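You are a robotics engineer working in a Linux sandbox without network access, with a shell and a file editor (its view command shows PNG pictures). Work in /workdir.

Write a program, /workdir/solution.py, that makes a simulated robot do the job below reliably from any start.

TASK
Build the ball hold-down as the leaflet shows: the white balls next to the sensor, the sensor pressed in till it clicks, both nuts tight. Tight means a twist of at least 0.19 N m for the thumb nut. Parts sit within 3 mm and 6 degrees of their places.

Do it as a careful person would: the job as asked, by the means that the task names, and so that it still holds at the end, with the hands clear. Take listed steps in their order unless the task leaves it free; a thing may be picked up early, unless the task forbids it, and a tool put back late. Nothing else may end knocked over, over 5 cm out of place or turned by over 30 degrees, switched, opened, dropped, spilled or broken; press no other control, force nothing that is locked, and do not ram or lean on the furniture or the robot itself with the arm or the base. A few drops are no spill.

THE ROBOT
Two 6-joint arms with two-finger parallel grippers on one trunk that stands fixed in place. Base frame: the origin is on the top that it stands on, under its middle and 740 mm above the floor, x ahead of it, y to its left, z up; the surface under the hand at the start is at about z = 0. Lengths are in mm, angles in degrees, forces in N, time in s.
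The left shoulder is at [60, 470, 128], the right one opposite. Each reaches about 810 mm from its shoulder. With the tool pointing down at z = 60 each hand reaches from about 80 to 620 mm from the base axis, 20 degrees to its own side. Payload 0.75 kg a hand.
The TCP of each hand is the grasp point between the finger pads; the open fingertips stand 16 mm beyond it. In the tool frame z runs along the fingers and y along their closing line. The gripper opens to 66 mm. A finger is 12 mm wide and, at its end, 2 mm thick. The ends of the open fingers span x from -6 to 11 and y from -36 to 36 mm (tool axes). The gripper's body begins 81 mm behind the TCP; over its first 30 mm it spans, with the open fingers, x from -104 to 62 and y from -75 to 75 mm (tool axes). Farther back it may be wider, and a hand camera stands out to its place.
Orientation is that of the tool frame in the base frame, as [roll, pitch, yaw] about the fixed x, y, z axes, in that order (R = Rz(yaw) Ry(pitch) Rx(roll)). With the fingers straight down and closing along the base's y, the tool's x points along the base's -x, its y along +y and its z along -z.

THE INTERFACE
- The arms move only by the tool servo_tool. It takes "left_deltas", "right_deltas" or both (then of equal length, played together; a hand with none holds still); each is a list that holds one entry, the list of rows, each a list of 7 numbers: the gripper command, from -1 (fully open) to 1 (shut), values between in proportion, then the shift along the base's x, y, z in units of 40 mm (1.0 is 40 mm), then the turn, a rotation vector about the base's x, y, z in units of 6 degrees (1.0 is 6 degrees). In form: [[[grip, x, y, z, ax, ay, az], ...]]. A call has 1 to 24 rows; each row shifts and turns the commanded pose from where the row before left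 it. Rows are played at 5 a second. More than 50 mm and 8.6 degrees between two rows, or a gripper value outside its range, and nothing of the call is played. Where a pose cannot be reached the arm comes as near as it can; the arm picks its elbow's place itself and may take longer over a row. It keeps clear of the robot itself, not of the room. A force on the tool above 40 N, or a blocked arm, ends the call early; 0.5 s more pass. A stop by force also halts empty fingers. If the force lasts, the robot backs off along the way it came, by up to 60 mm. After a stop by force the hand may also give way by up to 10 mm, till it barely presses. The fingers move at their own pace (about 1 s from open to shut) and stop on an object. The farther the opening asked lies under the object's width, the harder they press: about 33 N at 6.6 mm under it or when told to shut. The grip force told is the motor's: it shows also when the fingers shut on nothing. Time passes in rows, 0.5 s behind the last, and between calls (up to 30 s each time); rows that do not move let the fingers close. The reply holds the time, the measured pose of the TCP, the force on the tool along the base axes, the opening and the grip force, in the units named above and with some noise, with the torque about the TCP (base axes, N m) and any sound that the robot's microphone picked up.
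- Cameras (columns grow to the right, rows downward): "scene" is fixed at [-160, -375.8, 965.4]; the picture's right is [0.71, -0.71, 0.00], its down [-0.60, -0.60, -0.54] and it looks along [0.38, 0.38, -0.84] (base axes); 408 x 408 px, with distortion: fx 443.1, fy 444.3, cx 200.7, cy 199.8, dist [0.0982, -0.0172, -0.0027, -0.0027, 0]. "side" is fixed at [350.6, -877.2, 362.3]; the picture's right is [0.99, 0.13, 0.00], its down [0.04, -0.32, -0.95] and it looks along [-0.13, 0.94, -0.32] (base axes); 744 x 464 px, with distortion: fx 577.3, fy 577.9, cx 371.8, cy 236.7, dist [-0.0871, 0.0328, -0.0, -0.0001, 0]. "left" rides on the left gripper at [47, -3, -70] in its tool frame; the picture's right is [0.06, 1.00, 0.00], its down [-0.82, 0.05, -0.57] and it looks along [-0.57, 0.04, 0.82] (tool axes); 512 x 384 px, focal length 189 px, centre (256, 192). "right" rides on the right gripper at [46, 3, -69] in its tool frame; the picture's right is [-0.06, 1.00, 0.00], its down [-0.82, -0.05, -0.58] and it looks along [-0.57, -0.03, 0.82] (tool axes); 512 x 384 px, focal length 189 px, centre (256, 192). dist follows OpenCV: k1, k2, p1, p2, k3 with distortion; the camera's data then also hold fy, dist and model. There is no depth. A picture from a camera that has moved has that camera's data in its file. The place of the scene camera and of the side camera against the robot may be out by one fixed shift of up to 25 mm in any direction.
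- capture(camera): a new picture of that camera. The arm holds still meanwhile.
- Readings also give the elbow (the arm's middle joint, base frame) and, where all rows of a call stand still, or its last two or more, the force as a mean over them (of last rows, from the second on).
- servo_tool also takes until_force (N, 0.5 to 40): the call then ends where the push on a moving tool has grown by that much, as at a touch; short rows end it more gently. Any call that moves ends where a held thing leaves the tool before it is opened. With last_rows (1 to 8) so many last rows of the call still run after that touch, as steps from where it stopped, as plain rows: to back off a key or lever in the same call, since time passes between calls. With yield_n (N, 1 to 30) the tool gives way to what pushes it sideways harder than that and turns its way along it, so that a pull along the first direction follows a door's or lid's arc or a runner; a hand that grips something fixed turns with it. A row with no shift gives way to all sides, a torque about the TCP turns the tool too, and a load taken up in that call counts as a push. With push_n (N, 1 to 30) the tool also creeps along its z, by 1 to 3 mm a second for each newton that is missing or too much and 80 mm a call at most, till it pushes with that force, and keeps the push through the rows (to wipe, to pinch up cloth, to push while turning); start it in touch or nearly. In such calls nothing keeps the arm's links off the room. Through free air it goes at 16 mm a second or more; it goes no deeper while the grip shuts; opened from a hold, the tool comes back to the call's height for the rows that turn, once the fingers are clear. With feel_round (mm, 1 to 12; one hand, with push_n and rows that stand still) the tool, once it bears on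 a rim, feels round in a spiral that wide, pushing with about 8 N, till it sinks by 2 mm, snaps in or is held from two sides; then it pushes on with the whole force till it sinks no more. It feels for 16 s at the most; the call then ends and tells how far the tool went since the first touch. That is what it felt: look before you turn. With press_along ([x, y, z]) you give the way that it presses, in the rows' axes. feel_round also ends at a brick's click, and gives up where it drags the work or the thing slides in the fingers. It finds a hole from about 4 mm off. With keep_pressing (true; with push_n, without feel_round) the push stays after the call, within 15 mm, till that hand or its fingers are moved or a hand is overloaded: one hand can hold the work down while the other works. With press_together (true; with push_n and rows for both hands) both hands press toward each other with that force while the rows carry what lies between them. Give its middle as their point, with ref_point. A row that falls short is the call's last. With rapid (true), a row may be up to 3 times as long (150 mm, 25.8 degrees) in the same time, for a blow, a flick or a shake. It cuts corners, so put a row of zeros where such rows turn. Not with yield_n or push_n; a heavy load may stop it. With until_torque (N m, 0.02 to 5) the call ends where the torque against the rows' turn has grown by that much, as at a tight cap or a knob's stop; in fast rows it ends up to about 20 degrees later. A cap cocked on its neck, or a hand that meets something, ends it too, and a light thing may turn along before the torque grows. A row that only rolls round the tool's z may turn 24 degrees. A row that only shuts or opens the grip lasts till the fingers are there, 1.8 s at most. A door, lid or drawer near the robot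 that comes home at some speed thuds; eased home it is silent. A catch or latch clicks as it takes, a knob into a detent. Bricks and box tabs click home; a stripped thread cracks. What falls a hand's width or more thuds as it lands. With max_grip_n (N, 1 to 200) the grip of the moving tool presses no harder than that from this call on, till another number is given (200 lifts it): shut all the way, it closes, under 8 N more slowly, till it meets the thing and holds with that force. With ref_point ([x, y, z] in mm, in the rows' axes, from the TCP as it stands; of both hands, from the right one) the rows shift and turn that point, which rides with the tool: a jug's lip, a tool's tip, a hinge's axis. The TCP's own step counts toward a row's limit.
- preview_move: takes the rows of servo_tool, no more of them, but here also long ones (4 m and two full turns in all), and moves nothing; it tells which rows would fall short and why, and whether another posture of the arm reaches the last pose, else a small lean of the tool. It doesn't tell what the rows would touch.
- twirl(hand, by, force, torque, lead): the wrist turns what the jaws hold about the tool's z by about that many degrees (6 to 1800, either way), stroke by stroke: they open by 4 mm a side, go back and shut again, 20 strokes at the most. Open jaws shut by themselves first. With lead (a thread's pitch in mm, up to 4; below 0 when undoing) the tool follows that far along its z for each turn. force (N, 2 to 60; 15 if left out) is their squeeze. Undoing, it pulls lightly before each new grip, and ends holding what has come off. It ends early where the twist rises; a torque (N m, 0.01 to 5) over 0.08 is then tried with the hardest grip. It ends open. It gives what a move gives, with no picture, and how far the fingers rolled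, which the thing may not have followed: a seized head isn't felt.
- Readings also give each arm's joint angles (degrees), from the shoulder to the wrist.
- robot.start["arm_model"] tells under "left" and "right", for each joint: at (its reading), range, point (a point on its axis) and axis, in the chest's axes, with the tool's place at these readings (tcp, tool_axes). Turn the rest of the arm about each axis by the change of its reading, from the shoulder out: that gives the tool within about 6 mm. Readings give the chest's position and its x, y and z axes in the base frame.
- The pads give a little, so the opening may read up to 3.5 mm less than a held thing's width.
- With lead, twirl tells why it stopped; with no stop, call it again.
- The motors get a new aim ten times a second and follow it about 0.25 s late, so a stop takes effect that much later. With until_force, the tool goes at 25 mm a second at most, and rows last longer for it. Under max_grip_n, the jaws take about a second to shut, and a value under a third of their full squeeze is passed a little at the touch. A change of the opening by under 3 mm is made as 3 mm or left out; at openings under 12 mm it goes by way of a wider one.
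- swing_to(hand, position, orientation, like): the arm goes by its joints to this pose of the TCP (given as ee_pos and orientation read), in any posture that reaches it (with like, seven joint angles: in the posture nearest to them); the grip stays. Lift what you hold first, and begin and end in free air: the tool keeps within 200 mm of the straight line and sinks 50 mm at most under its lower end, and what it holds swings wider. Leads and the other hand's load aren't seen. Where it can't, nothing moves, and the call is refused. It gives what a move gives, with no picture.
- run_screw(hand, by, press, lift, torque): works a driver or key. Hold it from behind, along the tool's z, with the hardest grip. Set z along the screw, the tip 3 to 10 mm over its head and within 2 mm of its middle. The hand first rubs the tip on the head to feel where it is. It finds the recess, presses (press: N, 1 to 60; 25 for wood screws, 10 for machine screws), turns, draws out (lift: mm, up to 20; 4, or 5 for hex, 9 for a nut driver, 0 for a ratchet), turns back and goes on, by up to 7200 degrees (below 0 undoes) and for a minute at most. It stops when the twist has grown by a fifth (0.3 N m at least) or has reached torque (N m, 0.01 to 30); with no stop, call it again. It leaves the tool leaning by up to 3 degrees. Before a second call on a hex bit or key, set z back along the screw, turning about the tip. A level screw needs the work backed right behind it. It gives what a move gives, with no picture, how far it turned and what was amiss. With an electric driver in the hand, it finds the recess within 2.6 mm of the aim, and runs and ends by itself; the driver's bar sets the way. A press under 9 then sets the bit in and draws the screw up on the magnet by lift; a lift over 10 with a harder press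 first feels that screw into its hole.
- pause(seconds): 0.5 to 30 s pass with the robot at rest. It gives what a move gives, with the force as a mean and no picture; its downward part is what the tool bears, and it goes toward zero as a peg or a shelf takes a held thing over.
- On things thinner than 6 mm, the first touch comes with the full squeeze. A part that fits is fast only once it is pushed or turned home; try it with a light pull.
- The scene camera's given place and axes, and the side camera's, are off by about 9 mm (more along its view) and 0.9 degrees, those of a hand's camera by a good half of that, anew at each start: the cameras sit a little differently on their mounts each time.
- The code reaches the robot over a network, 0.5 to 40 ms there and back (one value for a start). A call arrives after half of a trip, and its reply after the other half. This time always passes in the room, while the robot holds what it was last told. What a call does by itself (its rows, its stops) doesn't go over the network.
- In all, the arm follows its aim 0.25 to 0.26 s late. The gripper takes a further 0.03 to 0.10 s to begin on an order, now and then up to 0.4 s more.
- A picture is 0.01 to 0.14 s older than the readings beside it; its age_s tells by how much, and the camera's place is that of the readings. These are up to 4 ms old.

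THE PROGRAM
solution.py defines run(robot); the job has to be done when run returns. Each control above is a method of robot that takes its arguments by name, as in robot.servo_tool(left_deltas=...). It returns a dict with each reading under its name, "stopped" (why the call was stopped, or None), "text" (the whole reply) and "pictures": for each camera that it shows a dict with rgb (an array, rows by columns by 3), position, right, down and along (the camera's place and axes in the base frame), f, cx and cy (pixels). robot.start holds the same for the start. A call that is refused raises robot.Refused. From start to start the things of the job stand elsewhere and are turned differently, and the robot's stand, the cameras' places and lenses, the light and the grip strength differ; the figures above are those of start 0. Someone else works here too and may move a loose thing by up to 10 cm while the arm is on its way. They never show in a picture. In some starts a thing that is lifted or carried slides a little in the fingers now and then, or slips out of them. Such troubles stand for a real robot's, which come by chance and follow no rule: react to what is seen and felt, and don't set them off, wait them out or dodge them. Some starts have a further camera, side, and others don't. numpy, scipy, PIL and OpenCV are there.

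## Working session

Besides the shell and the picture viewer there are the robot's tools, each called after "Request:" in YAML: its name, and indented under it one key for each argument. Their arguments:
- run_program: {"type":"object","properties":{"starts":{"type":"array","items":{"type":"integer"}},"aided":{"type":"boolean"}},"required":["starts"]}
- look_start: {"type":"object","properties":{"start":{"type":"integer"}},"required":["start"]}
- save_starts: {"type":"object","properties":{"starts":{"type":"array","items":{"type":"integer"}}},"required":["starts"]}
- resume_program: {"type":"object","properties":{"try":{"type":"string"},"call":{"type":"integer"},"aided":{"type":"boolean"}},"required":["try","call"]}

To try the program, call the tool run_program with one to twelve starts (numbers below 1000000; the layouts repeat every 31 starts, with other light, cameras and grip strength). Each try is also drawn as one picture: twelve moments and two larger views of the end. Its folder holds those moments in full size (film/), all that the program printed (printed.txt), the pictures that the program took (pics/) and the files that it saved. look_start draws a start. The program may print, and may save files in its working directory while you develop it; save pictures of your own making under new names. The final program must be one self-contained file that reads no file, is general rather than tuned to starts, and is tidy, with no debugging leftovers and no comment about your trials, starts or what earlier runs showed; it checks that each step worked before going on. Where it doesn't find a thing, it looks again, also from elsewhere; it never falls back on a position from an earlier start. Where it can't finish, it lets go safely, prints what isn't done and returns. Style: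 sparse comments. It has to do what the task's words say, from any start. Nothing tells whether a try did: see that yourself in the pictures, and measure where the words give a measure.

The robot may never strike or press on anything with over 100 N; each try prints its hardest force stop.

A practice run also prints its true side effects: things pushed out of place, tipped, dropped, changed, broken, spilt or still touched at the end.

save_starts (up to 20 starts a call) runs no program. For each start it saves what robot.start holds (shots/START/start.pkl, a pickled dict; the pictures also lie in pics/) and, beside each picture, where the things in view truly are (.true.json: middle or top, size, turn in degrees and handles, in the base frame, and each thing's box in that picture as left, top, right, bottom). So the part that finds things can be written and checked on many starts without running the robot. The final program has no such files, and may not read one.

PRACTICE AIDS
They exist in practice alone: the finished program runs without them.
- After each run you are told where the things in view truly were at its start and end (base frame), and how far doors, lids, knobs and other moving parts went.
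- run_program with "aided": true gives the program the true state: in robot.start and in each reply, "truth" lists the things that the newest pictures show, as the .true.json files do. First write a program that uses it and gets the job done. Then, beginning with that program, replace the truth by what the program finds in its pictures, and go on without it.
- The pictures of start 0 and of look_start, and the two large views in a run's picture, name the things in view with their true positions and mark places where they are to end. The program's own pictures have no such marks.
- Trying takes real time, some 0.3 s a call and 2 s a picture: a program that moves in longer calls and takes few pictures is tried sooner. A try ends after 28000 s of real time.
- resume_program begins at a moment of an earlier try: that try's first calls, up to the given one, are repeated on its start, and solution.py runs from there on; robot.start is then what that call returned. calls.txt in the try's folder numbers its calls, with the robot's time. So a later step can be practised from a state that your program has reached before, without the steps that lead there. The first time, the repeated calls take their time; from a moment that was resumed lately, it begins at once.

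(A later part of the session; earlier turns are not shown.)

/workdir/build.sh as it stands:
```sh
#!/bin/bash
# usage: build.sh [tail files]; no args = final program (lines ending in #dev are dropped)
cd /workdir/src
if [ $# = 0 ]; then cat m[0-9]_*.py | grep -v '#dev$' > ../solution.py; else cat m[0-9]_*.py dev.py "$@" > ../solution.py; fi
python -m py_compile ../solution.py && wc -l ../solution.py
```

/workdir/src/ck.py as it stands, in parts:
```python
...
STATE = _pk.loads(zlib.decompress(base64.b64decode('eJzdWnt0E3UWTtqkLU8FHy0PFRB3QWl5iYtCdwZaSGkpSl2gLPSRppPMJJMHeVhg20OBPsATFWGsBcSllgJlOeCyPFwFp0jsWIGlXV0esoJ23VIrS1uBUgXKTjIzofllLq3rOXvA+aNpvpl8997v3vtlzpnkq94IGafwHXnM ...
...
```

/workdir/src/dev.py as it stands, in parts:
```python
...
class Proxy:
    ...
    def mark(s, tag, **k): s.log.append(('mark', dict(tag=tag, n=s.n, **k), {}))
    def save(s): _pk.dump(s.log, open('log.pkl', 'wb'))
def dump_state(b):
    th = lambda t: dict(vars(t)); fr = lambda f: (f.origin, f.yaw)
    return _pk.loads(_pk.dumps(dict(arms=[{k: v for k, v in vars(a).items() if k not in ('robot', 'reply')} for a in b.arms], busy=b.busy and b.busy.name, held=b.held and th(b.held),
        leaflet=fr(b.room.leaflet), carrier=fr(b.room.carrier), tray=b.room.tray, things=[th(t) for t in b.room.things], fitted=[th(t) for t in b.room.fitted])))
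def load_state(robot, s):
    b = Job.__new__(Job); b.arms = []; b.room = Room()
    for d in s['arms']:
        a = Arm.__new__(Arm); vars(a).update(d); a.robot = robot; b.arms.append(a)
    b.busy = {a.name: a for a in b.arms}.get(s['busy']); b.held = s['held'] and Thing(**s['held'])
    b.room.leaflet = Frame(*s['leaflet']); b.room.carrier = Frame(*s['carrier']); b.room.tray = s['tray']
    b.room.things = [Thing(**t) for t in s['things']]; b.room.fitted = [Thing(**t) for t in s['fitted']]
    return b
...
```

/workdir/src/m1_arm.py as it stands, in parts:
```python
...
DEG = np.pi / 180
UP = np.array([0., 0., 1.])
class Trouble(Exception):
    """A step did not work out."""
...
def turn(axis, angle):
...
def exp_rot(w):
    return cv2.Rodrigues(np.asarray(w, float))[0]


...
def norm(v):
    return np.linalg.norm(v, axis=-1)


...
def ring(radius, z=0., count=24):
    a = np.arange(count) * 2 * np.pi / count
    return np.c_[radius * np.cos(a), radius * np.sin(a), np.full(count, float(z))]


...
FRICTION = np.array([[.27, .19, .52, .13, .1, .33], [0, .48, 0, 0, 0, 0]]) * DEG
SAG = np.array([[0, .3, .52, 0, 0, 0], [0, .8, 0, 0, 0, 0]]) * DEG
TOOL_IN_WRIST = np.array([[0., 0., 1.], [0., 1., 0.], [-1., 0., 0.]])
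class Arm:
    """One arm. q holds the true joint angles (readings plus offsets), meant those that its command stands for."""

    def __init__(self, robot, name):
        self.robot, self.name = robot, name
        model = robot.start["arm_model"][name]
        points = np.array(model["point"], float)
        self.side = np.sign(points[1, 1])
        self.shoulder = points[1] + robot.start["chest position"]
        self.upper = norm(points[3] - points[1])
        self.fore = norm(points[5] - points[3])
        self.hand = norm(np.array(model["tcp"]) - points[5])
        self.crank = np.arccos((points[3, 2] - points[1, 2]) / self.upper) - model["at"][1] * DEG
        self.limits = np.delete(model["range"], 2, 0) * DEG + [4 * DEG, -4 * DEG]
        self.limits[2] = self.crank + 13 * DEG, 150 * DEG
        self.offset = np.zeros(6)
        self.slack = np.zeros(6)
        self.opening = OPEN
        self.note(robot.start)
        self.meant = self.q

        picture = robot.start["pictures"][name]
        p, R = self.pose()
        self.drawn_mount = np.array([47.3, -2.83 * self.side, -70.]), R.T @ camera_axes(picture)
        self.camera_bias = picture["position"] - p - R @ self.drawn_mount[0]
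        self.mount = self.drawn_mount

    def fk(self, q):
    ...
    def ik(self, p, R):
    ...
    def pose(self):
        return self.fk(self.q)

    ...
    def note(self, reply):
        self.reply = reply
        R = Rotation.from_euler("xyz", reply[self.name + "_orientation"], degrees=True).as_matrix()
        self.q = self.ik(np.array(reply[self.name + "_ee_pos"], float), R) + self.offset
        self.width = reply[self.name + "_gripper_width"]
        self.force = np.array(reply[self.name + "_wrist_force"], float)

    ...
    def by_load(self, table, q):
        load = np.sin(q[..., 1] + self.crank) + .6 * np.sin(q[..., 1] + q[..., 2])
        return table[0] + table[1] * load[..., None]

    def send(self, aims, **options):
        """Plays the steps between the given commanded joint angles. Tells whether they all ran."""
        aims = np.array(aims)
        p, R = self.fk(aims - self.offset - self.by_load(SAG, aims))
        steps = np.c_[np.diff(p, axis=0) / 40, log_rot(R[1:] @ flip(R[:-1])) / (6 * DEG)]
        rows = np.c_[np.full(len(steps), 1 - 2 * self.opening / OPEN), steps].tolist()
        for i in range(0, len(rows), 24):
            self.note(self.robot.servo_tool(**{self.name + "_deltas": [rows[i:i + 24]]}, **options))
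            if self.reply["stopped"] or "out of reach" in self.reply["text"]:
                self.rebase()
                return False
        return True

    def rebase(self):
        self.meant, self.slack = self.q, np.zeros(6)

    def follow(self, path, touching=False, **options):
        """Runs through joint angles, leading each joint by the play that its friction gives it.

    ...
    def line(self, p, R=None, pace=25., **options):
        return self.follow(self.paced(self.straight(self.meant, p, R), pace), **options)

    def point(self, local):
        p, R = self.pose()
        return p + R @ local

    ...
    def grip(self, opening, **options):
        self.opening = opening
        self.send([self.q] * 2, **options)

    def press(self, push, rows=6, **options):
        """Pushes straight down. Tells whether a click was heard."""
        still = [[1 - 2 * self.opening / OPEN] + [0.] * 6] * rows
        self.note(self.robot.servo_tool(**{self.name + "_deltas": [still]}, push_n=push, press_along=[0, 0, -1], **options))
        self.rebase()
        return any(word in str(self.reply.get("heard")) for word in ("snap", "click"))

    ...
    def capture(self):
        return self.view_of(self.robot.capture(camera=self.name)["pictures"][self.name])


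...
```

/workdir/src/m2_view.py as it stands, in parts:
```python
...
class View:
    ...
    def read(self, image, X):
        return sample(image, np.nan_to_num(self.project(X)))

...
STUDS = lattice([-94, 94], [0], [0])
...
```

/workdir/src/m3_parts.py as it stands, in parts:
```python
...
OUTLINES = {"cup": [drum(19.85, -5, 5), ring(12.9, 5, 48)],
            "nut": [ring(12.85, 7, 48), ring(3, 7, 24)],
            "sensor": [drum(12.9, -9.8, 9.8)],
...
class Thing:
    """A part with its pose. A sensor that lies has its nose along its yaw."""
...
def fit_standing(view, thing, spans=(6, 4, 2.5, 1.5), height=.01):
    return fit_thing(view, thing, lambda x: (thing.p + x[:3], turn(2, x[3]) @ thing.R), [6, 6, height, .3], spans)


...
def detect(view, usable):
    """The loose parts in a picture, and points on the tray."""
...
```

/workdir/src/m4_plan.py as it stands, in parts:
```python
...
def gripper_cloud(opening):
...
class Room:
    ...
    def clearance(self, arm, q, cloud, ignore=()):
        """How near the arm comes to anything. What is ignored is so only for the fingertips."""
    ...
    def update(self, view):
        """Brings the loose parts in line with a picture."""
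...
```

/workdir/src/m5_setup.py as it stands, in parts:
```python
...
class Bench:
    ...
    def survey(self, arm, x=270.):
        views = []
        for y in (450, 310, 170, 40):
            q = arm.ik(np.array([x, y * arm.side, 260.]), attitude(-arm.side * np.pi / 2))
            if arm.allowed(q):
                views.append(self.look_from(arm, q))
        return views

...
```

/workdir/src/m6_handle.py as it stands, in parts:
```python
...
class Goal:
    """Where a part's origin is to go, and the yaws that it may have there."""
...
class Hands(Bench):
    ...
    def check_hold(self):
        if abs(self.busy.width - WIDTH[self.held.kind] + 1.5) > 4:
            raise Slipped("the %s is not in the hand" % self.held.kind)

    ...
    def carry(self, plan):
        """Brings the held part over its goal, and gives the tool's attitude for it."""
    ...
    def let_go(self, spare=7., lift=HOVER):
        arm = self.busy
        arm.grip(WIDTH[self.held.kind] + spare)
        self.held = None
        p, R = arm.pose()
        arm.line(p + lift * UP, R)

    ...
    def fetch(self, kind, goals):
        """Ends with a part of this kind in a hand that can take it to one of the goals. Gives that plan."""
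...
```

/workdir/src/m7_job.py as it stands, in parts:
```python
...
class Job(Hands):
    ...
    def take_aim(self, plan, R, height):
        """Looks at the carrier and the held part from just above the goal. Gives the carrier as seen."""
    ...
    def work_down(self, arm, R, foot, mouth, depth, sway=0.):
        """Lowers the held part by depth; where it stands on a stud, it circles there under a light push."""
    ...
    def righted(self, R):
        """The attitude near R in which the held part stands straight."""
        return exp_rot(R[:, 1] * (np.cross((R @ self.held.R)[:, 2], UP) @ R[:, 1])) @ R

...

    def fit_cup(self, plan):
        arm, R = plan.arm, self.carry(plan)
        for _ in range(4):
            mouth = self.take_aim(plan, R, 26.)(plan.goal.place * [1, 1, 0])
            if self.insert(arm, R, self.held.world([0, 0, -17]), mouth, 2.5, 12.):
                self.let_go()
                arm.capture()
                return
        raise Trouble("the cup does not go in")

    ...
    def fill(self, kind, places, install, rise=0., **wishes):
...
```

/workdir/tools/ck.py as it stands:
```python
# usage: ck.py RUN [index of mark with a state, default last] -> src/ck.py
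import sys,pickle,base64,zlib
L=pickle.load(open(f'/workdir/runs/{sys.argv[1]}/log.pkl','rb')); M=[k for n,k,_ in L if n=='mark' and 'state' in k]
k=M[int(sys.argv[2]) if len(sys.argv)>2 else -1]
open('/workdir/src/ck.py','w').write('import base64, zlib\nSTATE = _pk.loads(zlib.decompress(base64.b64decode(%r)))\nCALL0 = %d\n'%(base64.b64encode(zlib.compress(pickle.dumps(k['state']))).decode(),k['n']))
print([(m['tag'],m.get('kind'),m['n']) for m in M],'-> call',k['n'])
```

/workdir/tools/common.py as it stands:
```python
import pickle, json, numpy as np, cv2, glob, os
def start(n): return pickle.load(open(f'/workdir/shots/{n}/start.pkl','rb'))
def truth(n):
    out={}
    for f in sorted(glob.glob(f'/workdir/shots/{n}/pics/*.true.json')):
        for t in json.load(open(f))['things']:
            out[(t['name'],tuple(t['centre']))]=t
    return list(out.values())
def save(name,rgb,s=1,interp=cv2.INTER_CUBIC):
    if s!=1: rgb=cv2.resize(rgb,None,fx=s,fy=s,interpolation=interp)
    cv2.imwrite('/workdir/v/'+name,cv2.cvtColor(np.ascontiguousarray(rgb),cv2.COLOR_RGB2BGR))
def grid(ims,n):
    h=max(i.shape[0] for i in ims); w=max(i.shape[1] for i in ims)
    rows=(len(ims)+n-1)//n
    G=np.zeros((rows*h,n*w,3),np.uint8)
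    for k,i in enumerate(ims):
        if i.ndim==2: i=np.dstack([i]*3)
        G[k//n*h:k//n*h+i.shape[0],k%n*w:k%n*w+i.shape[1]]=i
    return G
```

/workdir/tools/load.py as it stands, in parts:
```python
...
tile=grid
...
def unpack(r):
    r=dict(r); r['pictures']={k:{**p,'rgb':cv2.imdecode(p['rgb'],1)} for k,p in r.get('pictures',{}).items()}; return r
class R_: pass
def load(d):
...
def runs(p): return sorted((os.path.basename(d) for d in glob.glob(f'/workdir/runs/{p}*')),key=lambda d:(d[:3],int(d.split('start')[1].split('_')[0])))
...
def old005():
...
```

View /workdir/runs/021_start13/film.png

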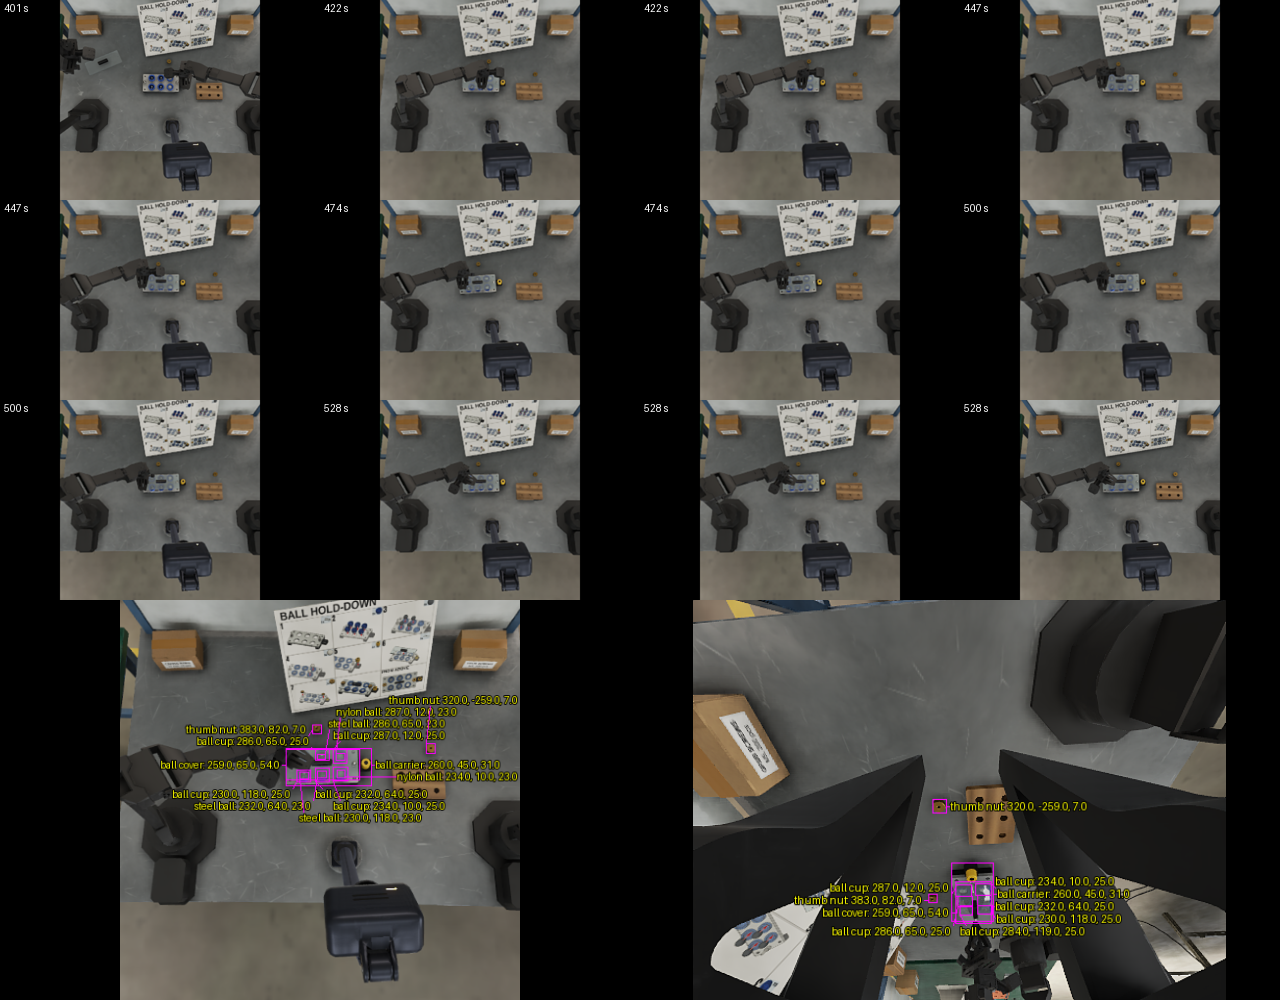

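```bash
cd /workdir
cd tools; python ck.py 020_start13 1; cd ..; cat > src/x5.py <<'E'
def run(robot):
    robot = Proxy(robot)
    try:
        b = load_state(robot, STATE); c = b.room.carrier
        for _ in range(4):
            try:
                plan = b.fetch("nut", [Goal(c.world(s + 28 * UP), ("plate", "studs"), place=s + 28 * UP, hover=24., tilts=(0,)) for s in STUDS])
                arm, R = plan.arm, b.carry(plan)
                world = b.take_aim(plan, R, 22.); break
            except Trouble as e:
                print(e); b.held = None; [b.room.update(v) for v in b.survey(b.busy)]
        p0 = world(plan.goal.place * [1, 1, 0] + 37 * UP); foot = b.held.world([0, 0, -7]); print(b.held.p)
        def show(tag):
            arm.capture(); T = [t for t in robot.truth if (t['name'] == 'thumb nut' and t['centre'][2] > 30) or t['name'] == 'ball carrier']
            print(tag, '%.0f' % arm.reply['clock'], arm.point(foot) - p0, 'lag %.2f' % ((arm.meant[5] - arm.q[5]) / DEG), 'T %.2f' % arm.reply[arm.name + '_ft_torque'][2], arm.force, arm.width, *['%d %d %d y%d t%d' % (*t['centre'], t['yaw'], t['tilt']) for t in T], arm.reply['stopped'] or '', arm.reply.get('heard', ''))
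            b.check_hold()
        def roll(to, **k):
            n = int(np.ceil(abs(to - arm.meant[5]) / (22 * DEG)))
            arm.follow([np.r_[arm.meant[:5], a] for a in np.linspace(arm.meant[5], to, n + 1)[1:]], touching=True, **k)
        print(b.work_down(arm, R, foot, p0, 9.)); show('on')
        arm.line(p0 - 16 * UP - R @ foot, R, 3., touching=True); show('down')
        arm.line(arm.pose()[0] - 1 * UP, R, 3., touching=True); show('ease')
        for s in range(7):
            if s: arm.grip(34.); roll(-150 * DEG); arm.grip(0.)
            for to in (0, 150) if s else (150,):
                roll(to * DEG, until_torque=.15); show('%d/%d' % (s, to))
                if arm.reply['stopped']: robot.mark('state', state=dump_state(b)); return
    except Exception: _tb.print_exc()
    finally: robot.save()
E
./build.sh ck.py x5.py
```

```text
[('fetched', 'cover', 272), ('state', None, 290), ('aimed', None, 299), ('on', None, 302), ('state', None, 306)] -> call 290
1469 ../solution.py
```

Request:
resume_program:
  try: "020_start13"
  call: 290
  aided: true

```text
start 13: the program ran to its end; ended at 498 s after 49 calls; force stops 0; side effects: hd nut1 is still touched; picture: runs/022_start13/film.png
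truly, at the start (base frame, mm): ball carrier middle [260.0, 45.0, 31.0], turned -90.0 degrees; ball cup middle [124.0, 37.0, 11.0], turned -167.0 degrees; ball cup middle [261.0, 264.0, 11.0], turned -23.0 degrees; ball cup middle [369.0, 176.0, 11.0], turned 147.0 degrees; ball cup middle [69.0, 152.0, 11.0], turned -33.0 degrees; ball cup middle [145.0, 241.0, 11.0], turned 18.0 degrees; ball cup middle [258.0, 348.0, 11.0], turned -23.0 degrees; steel ball middle [209.0, -196.0, 25.0], turned -135.0 degrees; steel ball middle [99.0, -104.0, 13.0], turned -56.0 degrees; steel ball middle [205.0, -265.0, 25.0], turned 16.0 degrees; steel ball middle [50.0, -175.0, 13.0], turned -48.0 degrees; nylon ball middle [152.0, -65.0, 13.0], turned 74.0 degrees; nylon ball middle [117.0, -216.0, 13.0], turned -40.0 degrees; ball cover middle [392.0, 418.0, 14.0], turned -65.0 degrees; thumb nut middle [401.0, 17.0, 7.0], turned -162.0 degrees; thumb nut middle [320.0, -259.0, 7.0], turned 88.0 degrees
truly, at the end (base frame, mm): ball carrier middle [260.0, 43.0, 31.0], turned -90.0 degrees; ball cup middle [233.0, 63.0, 25.0], turned -122.0 degrees; ball cup middle [287.0, 116.0, 25.0], turned -14.0 degrees; ball cup middle [233.0, 116.0, 25.0], turned 106.0 degrees; ball cup middle [287.0, 62.0, 25.0], turned -41.0 degrees; ball cup middle [233.0, 8.0, 25.0], turned 8.0 degrees; ball cup middle [287.0, 8.0, 25.0], turned 28.0 degrees; steel ball middle [233.0, 63.0, 23.0], turned -114.0 degrees; steel ball middle [287.0, 62.0, 23.0], turned -58.0 degrees; steel ball middle [233.0, 116.0, 23.0], turned 21.0 degrees; nylon ball middle [287.0, 8.0, 23.0], turned 74.0 degrees; nylon ball middle [233.0, 8.0, 23.0], turned -19.0 degrees; ball cover middle [260.0, 62.0, 54.0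], turned -90.0 degrees; thumb nut middle [260.0, 156.0, 56.0], turned -36.0 degrees; thumb nut middle [320.0, -259.0, 7.0], turned 88.0 degrees; card sensor middle [260.0, -66.0, 27.0], turned 39.0 degrees
[-1.9  0.2 13.1]
  down [ 0.8 -0.1  1.9] [-0.  -1.6 -3.8] [-0.  -0.9 -9.1]
True
on 455 [-0.  -0.9 -9.1] lag -0.03 T 0.02 [0.  0.6 0.2] 24.4 260 45 31 y-90 t0 260 158 62 y-171 t2  
down 456 [  0.1  -0.5 -13.6] lag 0.03 T 0.04 [-0.8  2.   6.5] 24.4 260 45 31 y-90 t0 260 159 58 y-171 t0  
ease 457 [ -0.3  -0.9 -12.1] lag 0.00 T 0.00 [-1.2  2.6 -2.5] 24.4 260 45 31 y-90 t0 259 158 59 y-171 t0  
0/150 459 [-1.4 -0.4 -6.8] lag -0.50 T 0.07 [-0.7  1.1 -1.8] 24.4 260 45 31 y-90 t0 259 158 65 y71 t0  
1/0 467 [ 4.9 -0.2 -6.3] lag 0.35 T 0.06 [-0.9  5.6  4.2] 24.4 262 43 31 y-92 t0 265 157 58 y-73 t0  
1/150 469 [-1.3 -3.  -6.6] lag -0.39 T 0.08 [-1.4  0.5 -0.5] 24.4 259 43 31 y-89 t0 257 157 57 y137 t0  
2/0 477 [ 1.5 -2.2 -5.1] lag 0.51 T 0.06 [-1.2  5.3  5.4] 24.4 260 42 31 y-90 t0 261 156 57 y18 t0  
2/150 479 [-1.2 -2.5 -5.4] lag -0.39 T 0.09 [ 0.1 -0.3  0.3] 24.4 259 43 31 y-89 t0 258 157 57 y-132 t0  
3/0 488 [ 1.2 -2.4 -4.7] lag 0.16 T 0.03 [-3.1  5.4  3.7] 24.4 260 43 31 y-90 t0 261 156 56 y115 t0  
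3/150 490 [ 0.1 -2.4 -5.2] lag -0.68 T 0.08 [0.9 1.4 0. ] 24.4 260 43 31 y-90 t0 260 156 56 y-35 t0  
4/0 498 [  1.8 -10.3  -3.1] lag 0.13 T 0.00 [ 0.4 -1.6  2.6] 0.0 260 43 31 y-90 t0 260 156 56 y-36 t0  
Traceback (most recent call last):
  File "solution.py", line 1466, in run
    roll(to * DEG, until_torque=.15); show('%d/%d' % (s, to))
                                      ~~~~^^^^^^^^^^^^^^^^^^^
  File "solution.py", line 1456, in show
    b.check_hold()
    ~~~~~~~~~~~~^^
  File "solution.py", line 1127, in check_hold
    raise Slipped("the %s is not in the hand" % self.held.kind)
<run_path>.Slipped: the nut is not in the hand
```

```bash
cd /workdir
python - <<'E'
p='src/m1_arm.py'; s=open(p).read()
s=s.replace('''    def press(self''','''    def roll(self, q, pace=22., **options):
        """Turns the hand to the last of these joint angles, and aims the other joints squarely at theirs."""
        count = int(np.ceil(abs(q[5] - self.meant[5]) / (pace * DEG) + 1e-6))
        aims = [np.r_[q[:5], angle] for angle in np.linspace(self.meant[5], q[5], count + 1)]
        if not self.send([self.meant + self.slack] + aims, **options):
            return False
        self.meant, self.slack = q, np.zeros(6)
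        return True

    def press(self''')
open(p,'w').write(s)
E
cat > src/x5.py <<'E'
def run(robot):
    robot = Proxy(robot)
    try:
        b = load_state(robot, STATE); c = b.room.carrier
        for _ in range(4):
            try:
                plan = b.fetch("nut", [Goal(c.world(s + 28 * UP), ("plate", "studs"), place=s + 28 * UP, hover=24., tilts=(0,)) for s in STUDS])
                arm, R = plan.arm, b.carry(plan)
                world = b.take_aim(plan, R, 22.); break
            except Trouble as e:
                print(e); b.held = None; [b.room.update(v) for v in b.survey(b.busy)]
        p0 = world(plan.goal.place * [1, 1, 0] + 37 * UP); foot = b.held.world([0, 0, -7]); seat = np.array([0, 0, 14.])
        print(b.work_down(arm, R, foot, p0, 11.))
        nut = Thing("nut", arm.point(b.held.p), np.eye(3))
        def tru(): return ' '.join('%d %d %d y%d t%d' % (*t['centre'], t['yaw'], t['tilt']) for t in robot.truth if (t['name'] == 'thumb nut' and t['centre'][2] > 30) or t['name'] == 'ball carrier')
        def T(): return 'T %.2f lag %.2f' % (arm.reply[arm.name + '_ft_torque'][2], (arm.meant[5] - arm.q[5]) / DEG)
        def over(roll): return np.r_[arm.ik(nut.p + 14 * UP, R)[:5], roll * DEG]
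        for s in range(8):
            arm.grip(40.); arm.roll(over(-150)); e0 = arm.point(seat) - nut.p
            for k in range(3):
                nut, fit = fit_standing(arm.capture(), nut, (10, 6, 3, 2, 1.5), 2.)
                e = arm.point(seat) - nut.p
                if norm(e[:2]) < 1.2 and abs(e[2]) < 2: break
                arm.follow([over(-150)])
            print(s, 'back', e0, k, e, 'nut', nut.p, '%.2f' % fit.support, tru())
            arm.grip(0.); ok = arm.roll(over(150), 12., until_torque=.08); arm.capture()
            print('   fwd %.0f' % (arm.q[5] / DEG), arm.point(seat) - nut.p, T(), arm.force, arm.width, tru(), arm.reply['stopped'] or '', arm.reply.get('heard', ''))
            if not ok and arm.q[5] < 110 * DEG:
                for i in range(10):
                    arm.roll(np.r_[arm.meant[:5], arm.meant[5] + 3 * DEG], 1.); arm.capture()
                    print('      %.1f' % (arm.q[5] / DEG), T(), arm.force, tru(), arm.reply.get('heard', ''))
                break
    except Exception: _tb.print_exc()
    finally: robot.save()
E
./build.sh ck.py x5.py
```

```text
1483 ../solution.py
```

Request:
resume_program:
  try: "020_start13"
  call: 290
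  aided: true

```text
start 13: the program ran to its end; ended at 506 s after 64 calls; force stops 0; side effects: hd nut1 is still touched; picture: runs/023_start13/film.png
truly, at the start (base frame, mm): ball carrier middle [260.0, 45.0, 31.0], turned -90.0 degrees; ball cup middle [124.0, 37.0, 11.0], turned -167.0 degrees; ball cup middle [261.0, 264.0, 11.0], turned -23.0 degrees; ball cup middle [369.0, 176.0, 11.0], turned 147.0 degrees; ball cup middle [69.0, 152.0, 11.0], turned -33.0 degrees; ball cup middle [145.0, 241.0, 11.0], turned 18.0 degrees; ball cup middle [258.0, 348.0, 11.0], turned -23.0 degrees; steel ball middle [209.0, -196.0, 25.0], turned -135.0 degrees; steel ball middle [99.0, -104.0, 13.0], turned -56.0 degrees; steel ball middle [205.0, -265.0, 25.0], turned 16.0 degrees; steel ball middle [50.0, -175.0, 13.0], turned -48.0 degrees; nylon ball middle [152.0, -65.0, 13.0], turned 74.0 degrees; nylon ball middle [117.0, -216.0, 13.0], turned -40.0 degrees; ball cover middle [392.0, 418.0, 14.0], turned -65.0 degrees; thumb nut middle [401.0, 17.0, 7.0], turned -162.0 degrees; thumb nut middle [320.0, -259.0, 7.0], turned 88.0 degrees
truly, at the end (base frame, mm): ball carrier middle [261.0, 51.0, 31.0], turned -91.0 degrees; ball cup middle [235.0, 71.0, 25.0], turned -123.0 degrees; ball cup middle [289.0, 124.0, 25.0], turned -16.0 degrees; ball cup middle [235.0, 124.0, 25.0], turned 101.0 degrees; ball cup middle [289.0, 70.0, 25.0], turned -42.0 degrees; ball cup middle [234.0, 17.0, 25.0], turned 8.0 degrees; ball cup middle [288.0, 16.0, 25.0], turned 28.0 degrees; steel ball middle [235.0, 71.0, 23.0], turned -115.0 degrees; steel ball middle [289.0, 70.0, 23.0], turned -59.0 degrees; steel ball middle [235.0, 124.0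, 23.0], turned 19.0 degrees; steel ball middle [289.0, 124.0, 23.0], turned -62.0 degrees; nylon ball middle [288.0, 16.0, 23.0], turned 73.0 degrees; nylon ball middle [234.0, 17.0, 23.0], turned -20.0 degrees; ball cover middle [262.0, 70.0, 54.0], turned -91.0 degrees; thumb nut middle [263.0, 164.0, 56.0], turned -121.0 degrees; thumb nut middle [320.0, -259.0, 7.0], turned 88.0 degrees
  down [-0.8 -0.   2.6] [ 0.2 -1.5 -4.6] [  0.4  -0.8 -12.1]
True
0 back [-0.6 -1.7 -0.3] 2 [ 0.5  0.7 -0.6] nut [256.9 162.2  54.7] 0.79 260 45 31 y-90 t0 260 159 58 y-171 t0
   fwd 150 [ 1.   2.  -1.9] T 0.10 lag 0.43 [-1.   3.8  1.2] 24.4 261 48 31 y-91 t0 262 161 57 y-110 t0  
1 back [ 0.2  0.5 -1.3] 1 [ 0.1  0.4 -1.6] nut [258.9 164.3  53.7] 0.87 261 48 31 y-91 t0 262 161 57 y-110 t0
   fwd 150 [ 1.   2.7 -1.5] T 0.07 lag 0.05 [ 0.5  1.2 -2.9] 24.9 262 51 31 y-91 t0 264 164 57 y-49 t0  
2 back [ 0.9 -0.6 -0.3] 2 [1.4 0.2 0. ] nut [261.5 167.3  53. ] 0.88 262 51 31 y-91 t0 264 164 56 y-50 t0
   fwd -107 [-0.1  0.1 -0.7] T -0.09 lag 0.00 [0.5 0.  0. ] 24.4 261 51 31 y-91 t0 263 164 56 y-93 t0 stopped in row 6 (left hand): the torque grew by the amount asked; the commanded pose is now the measured one 
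      -104.9 T 0.04 lag 0.79 [0.4 0.6 0. ] 261 51 31 y-91 t0 263 164 56 y-95 t0 
      -101.8 T 0.06 lag 0.73 [-0.2  0.1 -0.3] 261 51 31 y-91 t0 263 164 56 y-98 t0 
      -99.0 T 0.01 lag 0.89 [-0.6  0.8 -0.1] 261 51 31 y-91 t0 263 164 56 y-101 t0 
      -95.9 T 0.07 lag 0.85 [ 0.  -1.   0.8] 261 51 31 y-91 t0 263 164 56 y-104 t0 
      -92.9 T 0.07 lag 0.78 [ 0.   0.  -0.5] 261 51 31 y-91 t0 263 164 56 y-107 t0 
      -89.8 T 0.06 lag 0.73 [ 0.6 -0.6  1.7] 261 51 31 y-91 t0 263 164 56 y-110 t0 
      -87.1 T 0.04 lag 1.02 [1.5 0.3 0.3] 261 51 31 y-91 t0 263 164 56 y-113 t0 
      -84.2 T 0.06 lag 1.14 [ 1.1 -1.2  0.1] 261 51 31 y-91 t0 263 164 56 y-116 t0 
      -81.3 T 0.03 lag 1.18 [ 0.5 -0.9  0.1] 261 51 31 y-91 t0 263 164 56 y-119 t0 
      -78.5 T 0.06 lag 1.44 [ 0.8 -0.8 -1.7] 261 51 31 y-91 t0 263 164 56 y-121 t0
```

```bash
cd /workdir/tools && cat > a.py <<'E'
from load import *
for d in ('014_start13','014_start29'):
  r=load(d); L=r.log
  for h in('left','right'):
    a=Arm(r,h); p,R=a.pose(); print(d,h,p,r.start[h+'_orientation'])
    for hyp in('measured','sag','nominal'):
        a=Arm(r,h); p,R=a.pose()
        if hyp!='measured': p,R=a.fk(a.q-a.by_load(SAG,a.q))
        if hyp=='nominal': R=np.diag([-1.,1,-1])
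        E=[]
        for nm,k,rep in L:
            if nm=='servo_tool' and h+'_deltas' in k:
                rows=np.array(k[h+'_deltas'][0])
                for row in rows: p=p+40*row[1:4]; R=exp_rot(row[4:]*6*DEG)@R
                a.note(rep)
                if rep['stopped'] or 'out of reach' in rep['text']: print('stop',len(E)); break
                if norm(a.force)<5: E.append((a.q-a.ik(p,R)-a.by_load(SAG,a.q))/DEG)
        E=np.array(E); print('   ',hyp,len(E),E.mean(0),E.std(0),'| second half',E[len(E)//2:].mean(0))
E
python a.py
```

```text
014_start13 left [318.2 152.8 219.4] [179.0, -0.8, 179.6]
    measured 81 [ 0.41 -1.26 -0.52 -0.79  0.92  0.71] [0.48 1.18 1.27 0.78 1.17 0.87] | second half [ 0.25 -1.35 -0.28 -0.59  0.68  0.46]
    sag 81 [-0.11 -0.15 -0.03  0.22 -0.12 -0.23] [0.3  0.66 0.68 0.29 0.41 0.38] | second half [-0.1  -0.11 -0.21  0.17 -0.02 -0.19]
    nominal 81 [-0.01 -0.23  0.12  0.02 -0.3   0.36] [0.29 0.66 0.63 0.19 0.31 0.36] | second half [-0.03 -0.21 -0.02  0.03 -0.23  0.35]
014_start13 right [ 301.1 -184.7  251. ] [-179.1, -0.7, -179.7]
stop 35
    measured 35 [-0.47 -1.03 -0.57  0.86  0.67 -0.69] [0.44 0.99 1.01 0.65 0.89 0.76] | second half [-0.64 -1.4  -0.54  1.2   0.74 -1.15]
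stop 35
    sag 35 [ 0.07  0.07 -0.42 -0.17  0.13  0.16] [0.35 0.7  0.8  0.26 0.56 0.46] | second half [ 0.05  0.14 -0.74 -0.18  0.24  0.14]
stop 35
    nominal 35 [-0.05 -0.09 -0.13  0.05 -0.19 -0.32] [0.33 0.71 0.73 0.22 0.4  0.42] | second half [-0.1  -0.06 -0.42  0.12 -0.12 -0.44]
014_start29 left [350.7  37.2 218.2] [178.9, -0.7, 179.6]
    measured 54 [ 0.54 -1.39 -0.94 -0.65  1.63  0.86] [0.69 1.35 1.84 1.09 1.67 1.07] | second half [ 0.3  -1.59 -0.41 -0.17  1.29  0.49]
    sag 54 [-0.05  0.04  0.14  0.16 -0.43 -0.08] [0.38 0.78 0.72 0.28 0.45 0.4 ] | second half [ 0.02  0.12  0.05  0.08 -0.4   0.02]
    nominal 54 [ 0.12 -0.08  0.31 -0.08 -0.63  0.55] [0.36 0.68 0.73 0.24 0.44 0.37] | second half [ 0.09 -0.04  0.28  0.03 -0.62  0.53]
014_start29 right [ 372.5 -258.1  220.3] [-179.3, -0.9, -179.7]
    measured 94 [-0.24 -1.16 -0.36  0.51  0.51 -0.45] [0.37 1.15 1.26 0.57 1.13 0.58] | second half [-0.2  -1.3  -0.54  0.49  0.82 -0.47]
    sag 94 [ 0.08  0.   -0.22 -0.23  0.06  0.1 ] [0.26 0.78 0.71 0.26 0.45 0.35] | second half [ 0.08 -0.03 -0.25 -0.26 -0.03  0.07]
    nominal 94 [ 0.03 -0.19  0.1  -0.1  -0.31 -0.29] [0.25 0.8  0.78 0.18 0.43 0.33] | second half [ 0.04 -0.18 -0.02 -0.12 -0.31 -0.32]
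```

```bash
cd /workdir/tools && cat > a.py <<'E'
from load import *
D=[]
for d in runs('008')+runs('013')+runs('014')+runs('009'):
  L=pickle.load(open(f'/workdir/runs/{d}/log.pkl','rb')); r=R_(); r.start=unpack(L[0][2])
  for h in('left','right'):
    a=Arm(r,h); p,R=a.fk(a.q-a.by_load(SAG,a.q)); R=np.diag([-1.,1,-1]); c=a.ik(p,R); play=np.zeros(6); W=np.array([.5,.9,.9,.3,.3,.5])*DEG; S=[]
    for nm,k,rep in L:
        if nm=='servo_tool' and h+'_deltas' in k:
            rows=np.array(k[h+'_deltas'][0])
            for row in rows:
                p=p+40*row[1:4]; R=exp_rot(row[4:]*6*DEG)@R; c2=a.ik(p,R); play=np.clip(play+(c2-c)/W,-1,1); c=c2
            a.note(rep)
            if rep['stopped'] or 'out of reach' in rep['text']: break
            if norm(a.force)<5 and a.width>60: S.append((a.q.copy(),p.copy(),R.copy(),play.copy()))
    if len(S)>7: D.append((d,a,[np.array(x) for x in zip(*S)]))
print(len(D),sum(len(s[0]) for _,_,s in D))
def grav(a,q,c):
    p,R=a.fk(q); fore=turn(2,q[:,0])@turn(1,q[:,1]+q[:,2]-np.pi/2); ax4=fore[...,0]; ax5=(fore@turn(0,q[:,3]))[...,1]; ax6=R[...,2]
    t=np.cross(R@c,-UP); return np.stack([(t*x).sum(1) for x in (ax4,ax5,ax6)],1)
def res(x,show=False):
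    band=x[:6]; b2=x[6]; const=x[7:13]; s2,s3=x[13:15]; c=x[15:18]; k6=x[18]; out=[]
    for i,(d,a,(q,p,R,play)) in enumerate(D):
        o=x[19+6*i:25+6*i]; cmd=a.ik(p+o[:3],R@exp_rot(o[3:]*DEG)); load_=np.sin(q[:,1]+a.crank)+.6*np.sin(q[:,1]+q[:,2])
        e=(q-cmd)/DEG+play*(band+np.outer(load_,np.eye(6)[1])*b2)-const*[a.side,1,1,a.side,1,a.side]
        e[:,1]-=s2*load_; e[:,2]-=s3*np.sin(q[:,1]+q[:,2]); e[:,3:]-=grav(a,q,c)*[1,1,k6]; out.append(e)
    E=np.vstack(out)
    if show: return E
    return np.r_[(E/[.15,.3,.3,.1,.1,.15]).ravel(),(x[19:].reshape(-1,6)/[8,8,8,.3,.3,.3]).ravel(),x[18]-1]
x=least_squares(res,np.r_[np.zeros(18),1,np.zeros(6*len(D))],loss='soft_l1',max_nfev=12).x
print('band',x[:7],'const',x[7:13],'s',x[13:15],'c',x[15:19]); E=res(x,True); print(E.std(0),np.median(abs(E),0)*1.48); O=x[19:].reshape(-1,6); print(O.mean(0),O.std(0))
E
python a.py
```

```text
42 548
band [0.3  0.18 0.53 0.13 0.09 0.31 0.55] const [ 0.    0.13  0.43  0.05 -0.44  0.28] s [0.95 0.52] c [-0.01 -0.04  0.6   0.97]
[0.22 0.28 0.47 0.16 0.3  0.27] [0.17 0.26 0.35 0.15 0.26 0.22]
[-0.05  0.13 -0.09  0.07 -0.05  0.07] [0.15 0.29 0.25 0.14 0.09 0.11]
```

```bash
cd /workdir; python - <<'E'
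p='src/m1_arm.py'; s=open(p).read()
s=s.replace('''SAG = np.array([[0, .3, .52, 0, 0, 0], [0, .8, 0, 0, 0, 0]]) * DEG''','''SAG = np.array([[0, .2, .7, 0, -.35, 0], [0, .9, 0, 0, 0, 0]]) * DEG''')
s=s.replace('''    """One arm. q holds the true joint angles (readings plus offsets), meant those that its command stands for."""''',
'''    """One arm. q holds the true joint angles (readings plus offsets), command those that the motors
    were given, and meant those that the command stands for, once sag and slack are taken off."""''')
s=s.replace('''        self.meant = self.q

        picture''','''        self.meant = self.q
        square = Rotation.from_euler("xyz", np.round(robot.start[name + "_orientation"], -1), degrees=True)
        self.command = self.ik(self.fk(self.q - self.by_load(SAG, self.q))[0], square.as_matrix())

        picture''')
s=s.replace('''        aims = np.array(aims)
        p, R = self.fk(aims - self.offset - self.by_load(SAG, aims))
''','''        aims = np.array(aims) - self.by_load(SAG, np.array(aims))
        aims += self.command - aims[0]
        p, R = self.fk(aims)
''')
s=s.replace('''            if self.reply["stopped"] or "out of reach" in self.reply["text"]:
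                self.rebase()
                return False
        return True

    def rebase(self):
        self.meant, self.slack = self.q, np.zeros(6)
''','''            if self.reply["stopped"] or "out of reach" in self.reply["text"]:
                self.rebase()
                return False
        self.command = aims[-1]
        return True

    def rebase(self):
        """After a stop, the motors are given the pose that they have."""
        self.meant, self.command, self.slack = self.q, self.q - self.offset, self.by_load(SAG, self.q)
''')
open(p,'w').write(s)
p='src/m3_parts.py'; s=open(p).read()
s=s.replace('"nut": [ring(12.85, 7, 48)','"nut": [ring(12.45, 7, 48)')
open(p,'w').write(s)
p='src/m7_job.py'; s=open(p).read()
s=s.replace('''    def fit_cup(self, plan):''','''    def sweep(self, arm, q):
        """The first and the last roll of the longest stroke that the hand has room for."""
        rolls = np.arange(-150, 151, 10) * DEG
        clear = self.room.clearance(arm, np.c_[np.tile(q[:5], (len(rolls), 1)), rolls], gripper_cloud(40)[96:]) > 8
        runs = [run for run in np.split(np.arange(len(rolls)), np.flatnonzero(np.diff(clear)) + 1) if clear[run[0]]]
        run = max(runs, key=len, default=[])
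        if len(run) < 6:
            raise Trouble("no room to turn the nut")
        return rolls[run[0]], rolls[run[-1]]

    def fit_nut(self, plan):
        arm, R = plan.arm, self.carry(plan)
        for _ in range(4):
            mouth = self.take_aim(plan, R, 22.)(plan.goal.place * [1, 1, 0] + 37 * UP)
            if self.work_down(arm, self.righted(R), self.held.world([0, 0, -7]), mouth, 9.):
                break
        else:
            raise Trouble("the nut does not go onto the stud")
        nut = Thing("nut", arm.point(self.held.p), np.eye(3))
        seat = 13 * UP
        first, last = self.sweep(arm, arm.q)
        print("  sweep", first / DEG, last / DEG)  #dev
        robot = arm.robot
        def tru(): return ' '.join('%d %d %d y%d t%d' % (*t['centre'], t['yaw'], t['tilt']) for t in robot.truth or [] if (t['name'] == 'thumb nut' and norm(t['centre'] - nut.p) < 20) or t['name'] == 'ball carrier')
        def T(): return 'T %.2f lag %.2f' % (arm.reply[arm.name + '_ft_torque'][2], (arm.command[5] + arm.offset[5] - arm.q[5]) / DEG)
        def over(roll): return np.r_[arm.ik(nut.p + seat, R)[:5], roll]
        for s in range(9):
            arm.grip(40.); arm.roll(over(first)); e0 = arm.point(seat) - nut.p
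            for k in range(3):
                nut, fit = fit_standing(arm.capture(), nut, (10, 6, 3, 2, 1.5), 2.)
                e = arm.point(seat) - nut.p
                if norm(e[:2]) < 1.2 and abs(e[2]) < 2: break
                arm.follow([over(first)])
            print(s, 'back', e0, k, e, 'nut', nut.p, '%.2f' % fit.support, tru(), end=' ')
            arm.grip(0.); ok = arm.roll(over(last), 12., until_torque=.15)
            print('fwd %.0f' % (arm.q[5] / DEG), arm.point(seat) - nut.p, T(), arm.width, arm.reply.get('heard', ''))
            if not ok and arm.q[5] < last - 30 * DEG:
                for i in range(10):
                    arm.roll(np.r_[arm.meant[:5], arm.meant[5] + 3 * DEG], 1.); arm.capture()
                    print('      %.1f' % (arm.q[5] / DEG), T(), tru(), arm.reply.get('heard', ''))
                    if arm.reply[arm.name + '_ft_torque'][2] > .36: break
                break
        self.let_go(14., plan.goal.hover)

    def fit_cup(self, plan):''')
s+='''
    def nuts(self):
        self.fill("nut", STUDS + 28 * UP, self.fit_nut, ignore=("plate", "studs"), hover=24., tilts=(0,))
'''
open(p,'w').write(s)
E
cat > src/x1.py <<'E'
def run(robot):
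    robot = Proxy(robot)
    try:
        b = Job(robot)
        for step in (b.set_up, b.cups, b.balls, b.sensor, b.cover, b.nuts):
            step(); robot.mark('state', kind=step.__name__, state=dump_state(b)); print(step.__name__, robot.n, b.busy.reply['clock'])
    except Exception: _tb.print_exc()
    finally: robot.save()
E
cd tools; python - <<'E'
from load import *
c=gripper_cloud(40); print(len(c),c[:,2][[0,60,95,96,97,110,130]], (c[:,2]>-30).sum())
r=old005()
for n in (82,86,66,89):
    v=r.V[n]
    for t in detect(v,lambda X:np.ones(X.shape[:-1],bool))[0]:
        if t.kind=='nut': c,f=fit_standing(v,t,height=5); print(n,c.p,f.support,t.seen_from)
E
cd ..; ./build.sh x1.py
```

```text
237 [ 16. -16. -42. -42. -42. -42. -60.] 88
82 [ 404.62 -281.73    9.12] 0.9452054794520548 131.39840418180114
66 [ 403.87 -284.53   10.96] 1.0 182.16341611526198
89 [ 402.12 -279.64    7.48] 0.98 278.5874218212172
1507 ../solution.py
```

```bash
cd /workdir; python - <<'E'
p='src/m7_job.py'; s=open(p).read()
s=s.replace('''        clear = self.room.clearance(arm, np.c_[np.tile(q[:5], (len(rolls), 1)), rolls], gripper_cloud(40)[96:]) > 8
''','''        poses = np.c_[np.tile(q[:5], (len(rolls), 1)), rolls]
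        clear = self.room.clearance(arm, poses, gripper_cloud(40), ("plate", "studs", "fitted")) > 5
''')
open(p,'w').write(s)
E
./build.sh x1.py
```

```text
1508 ../solution.py
```

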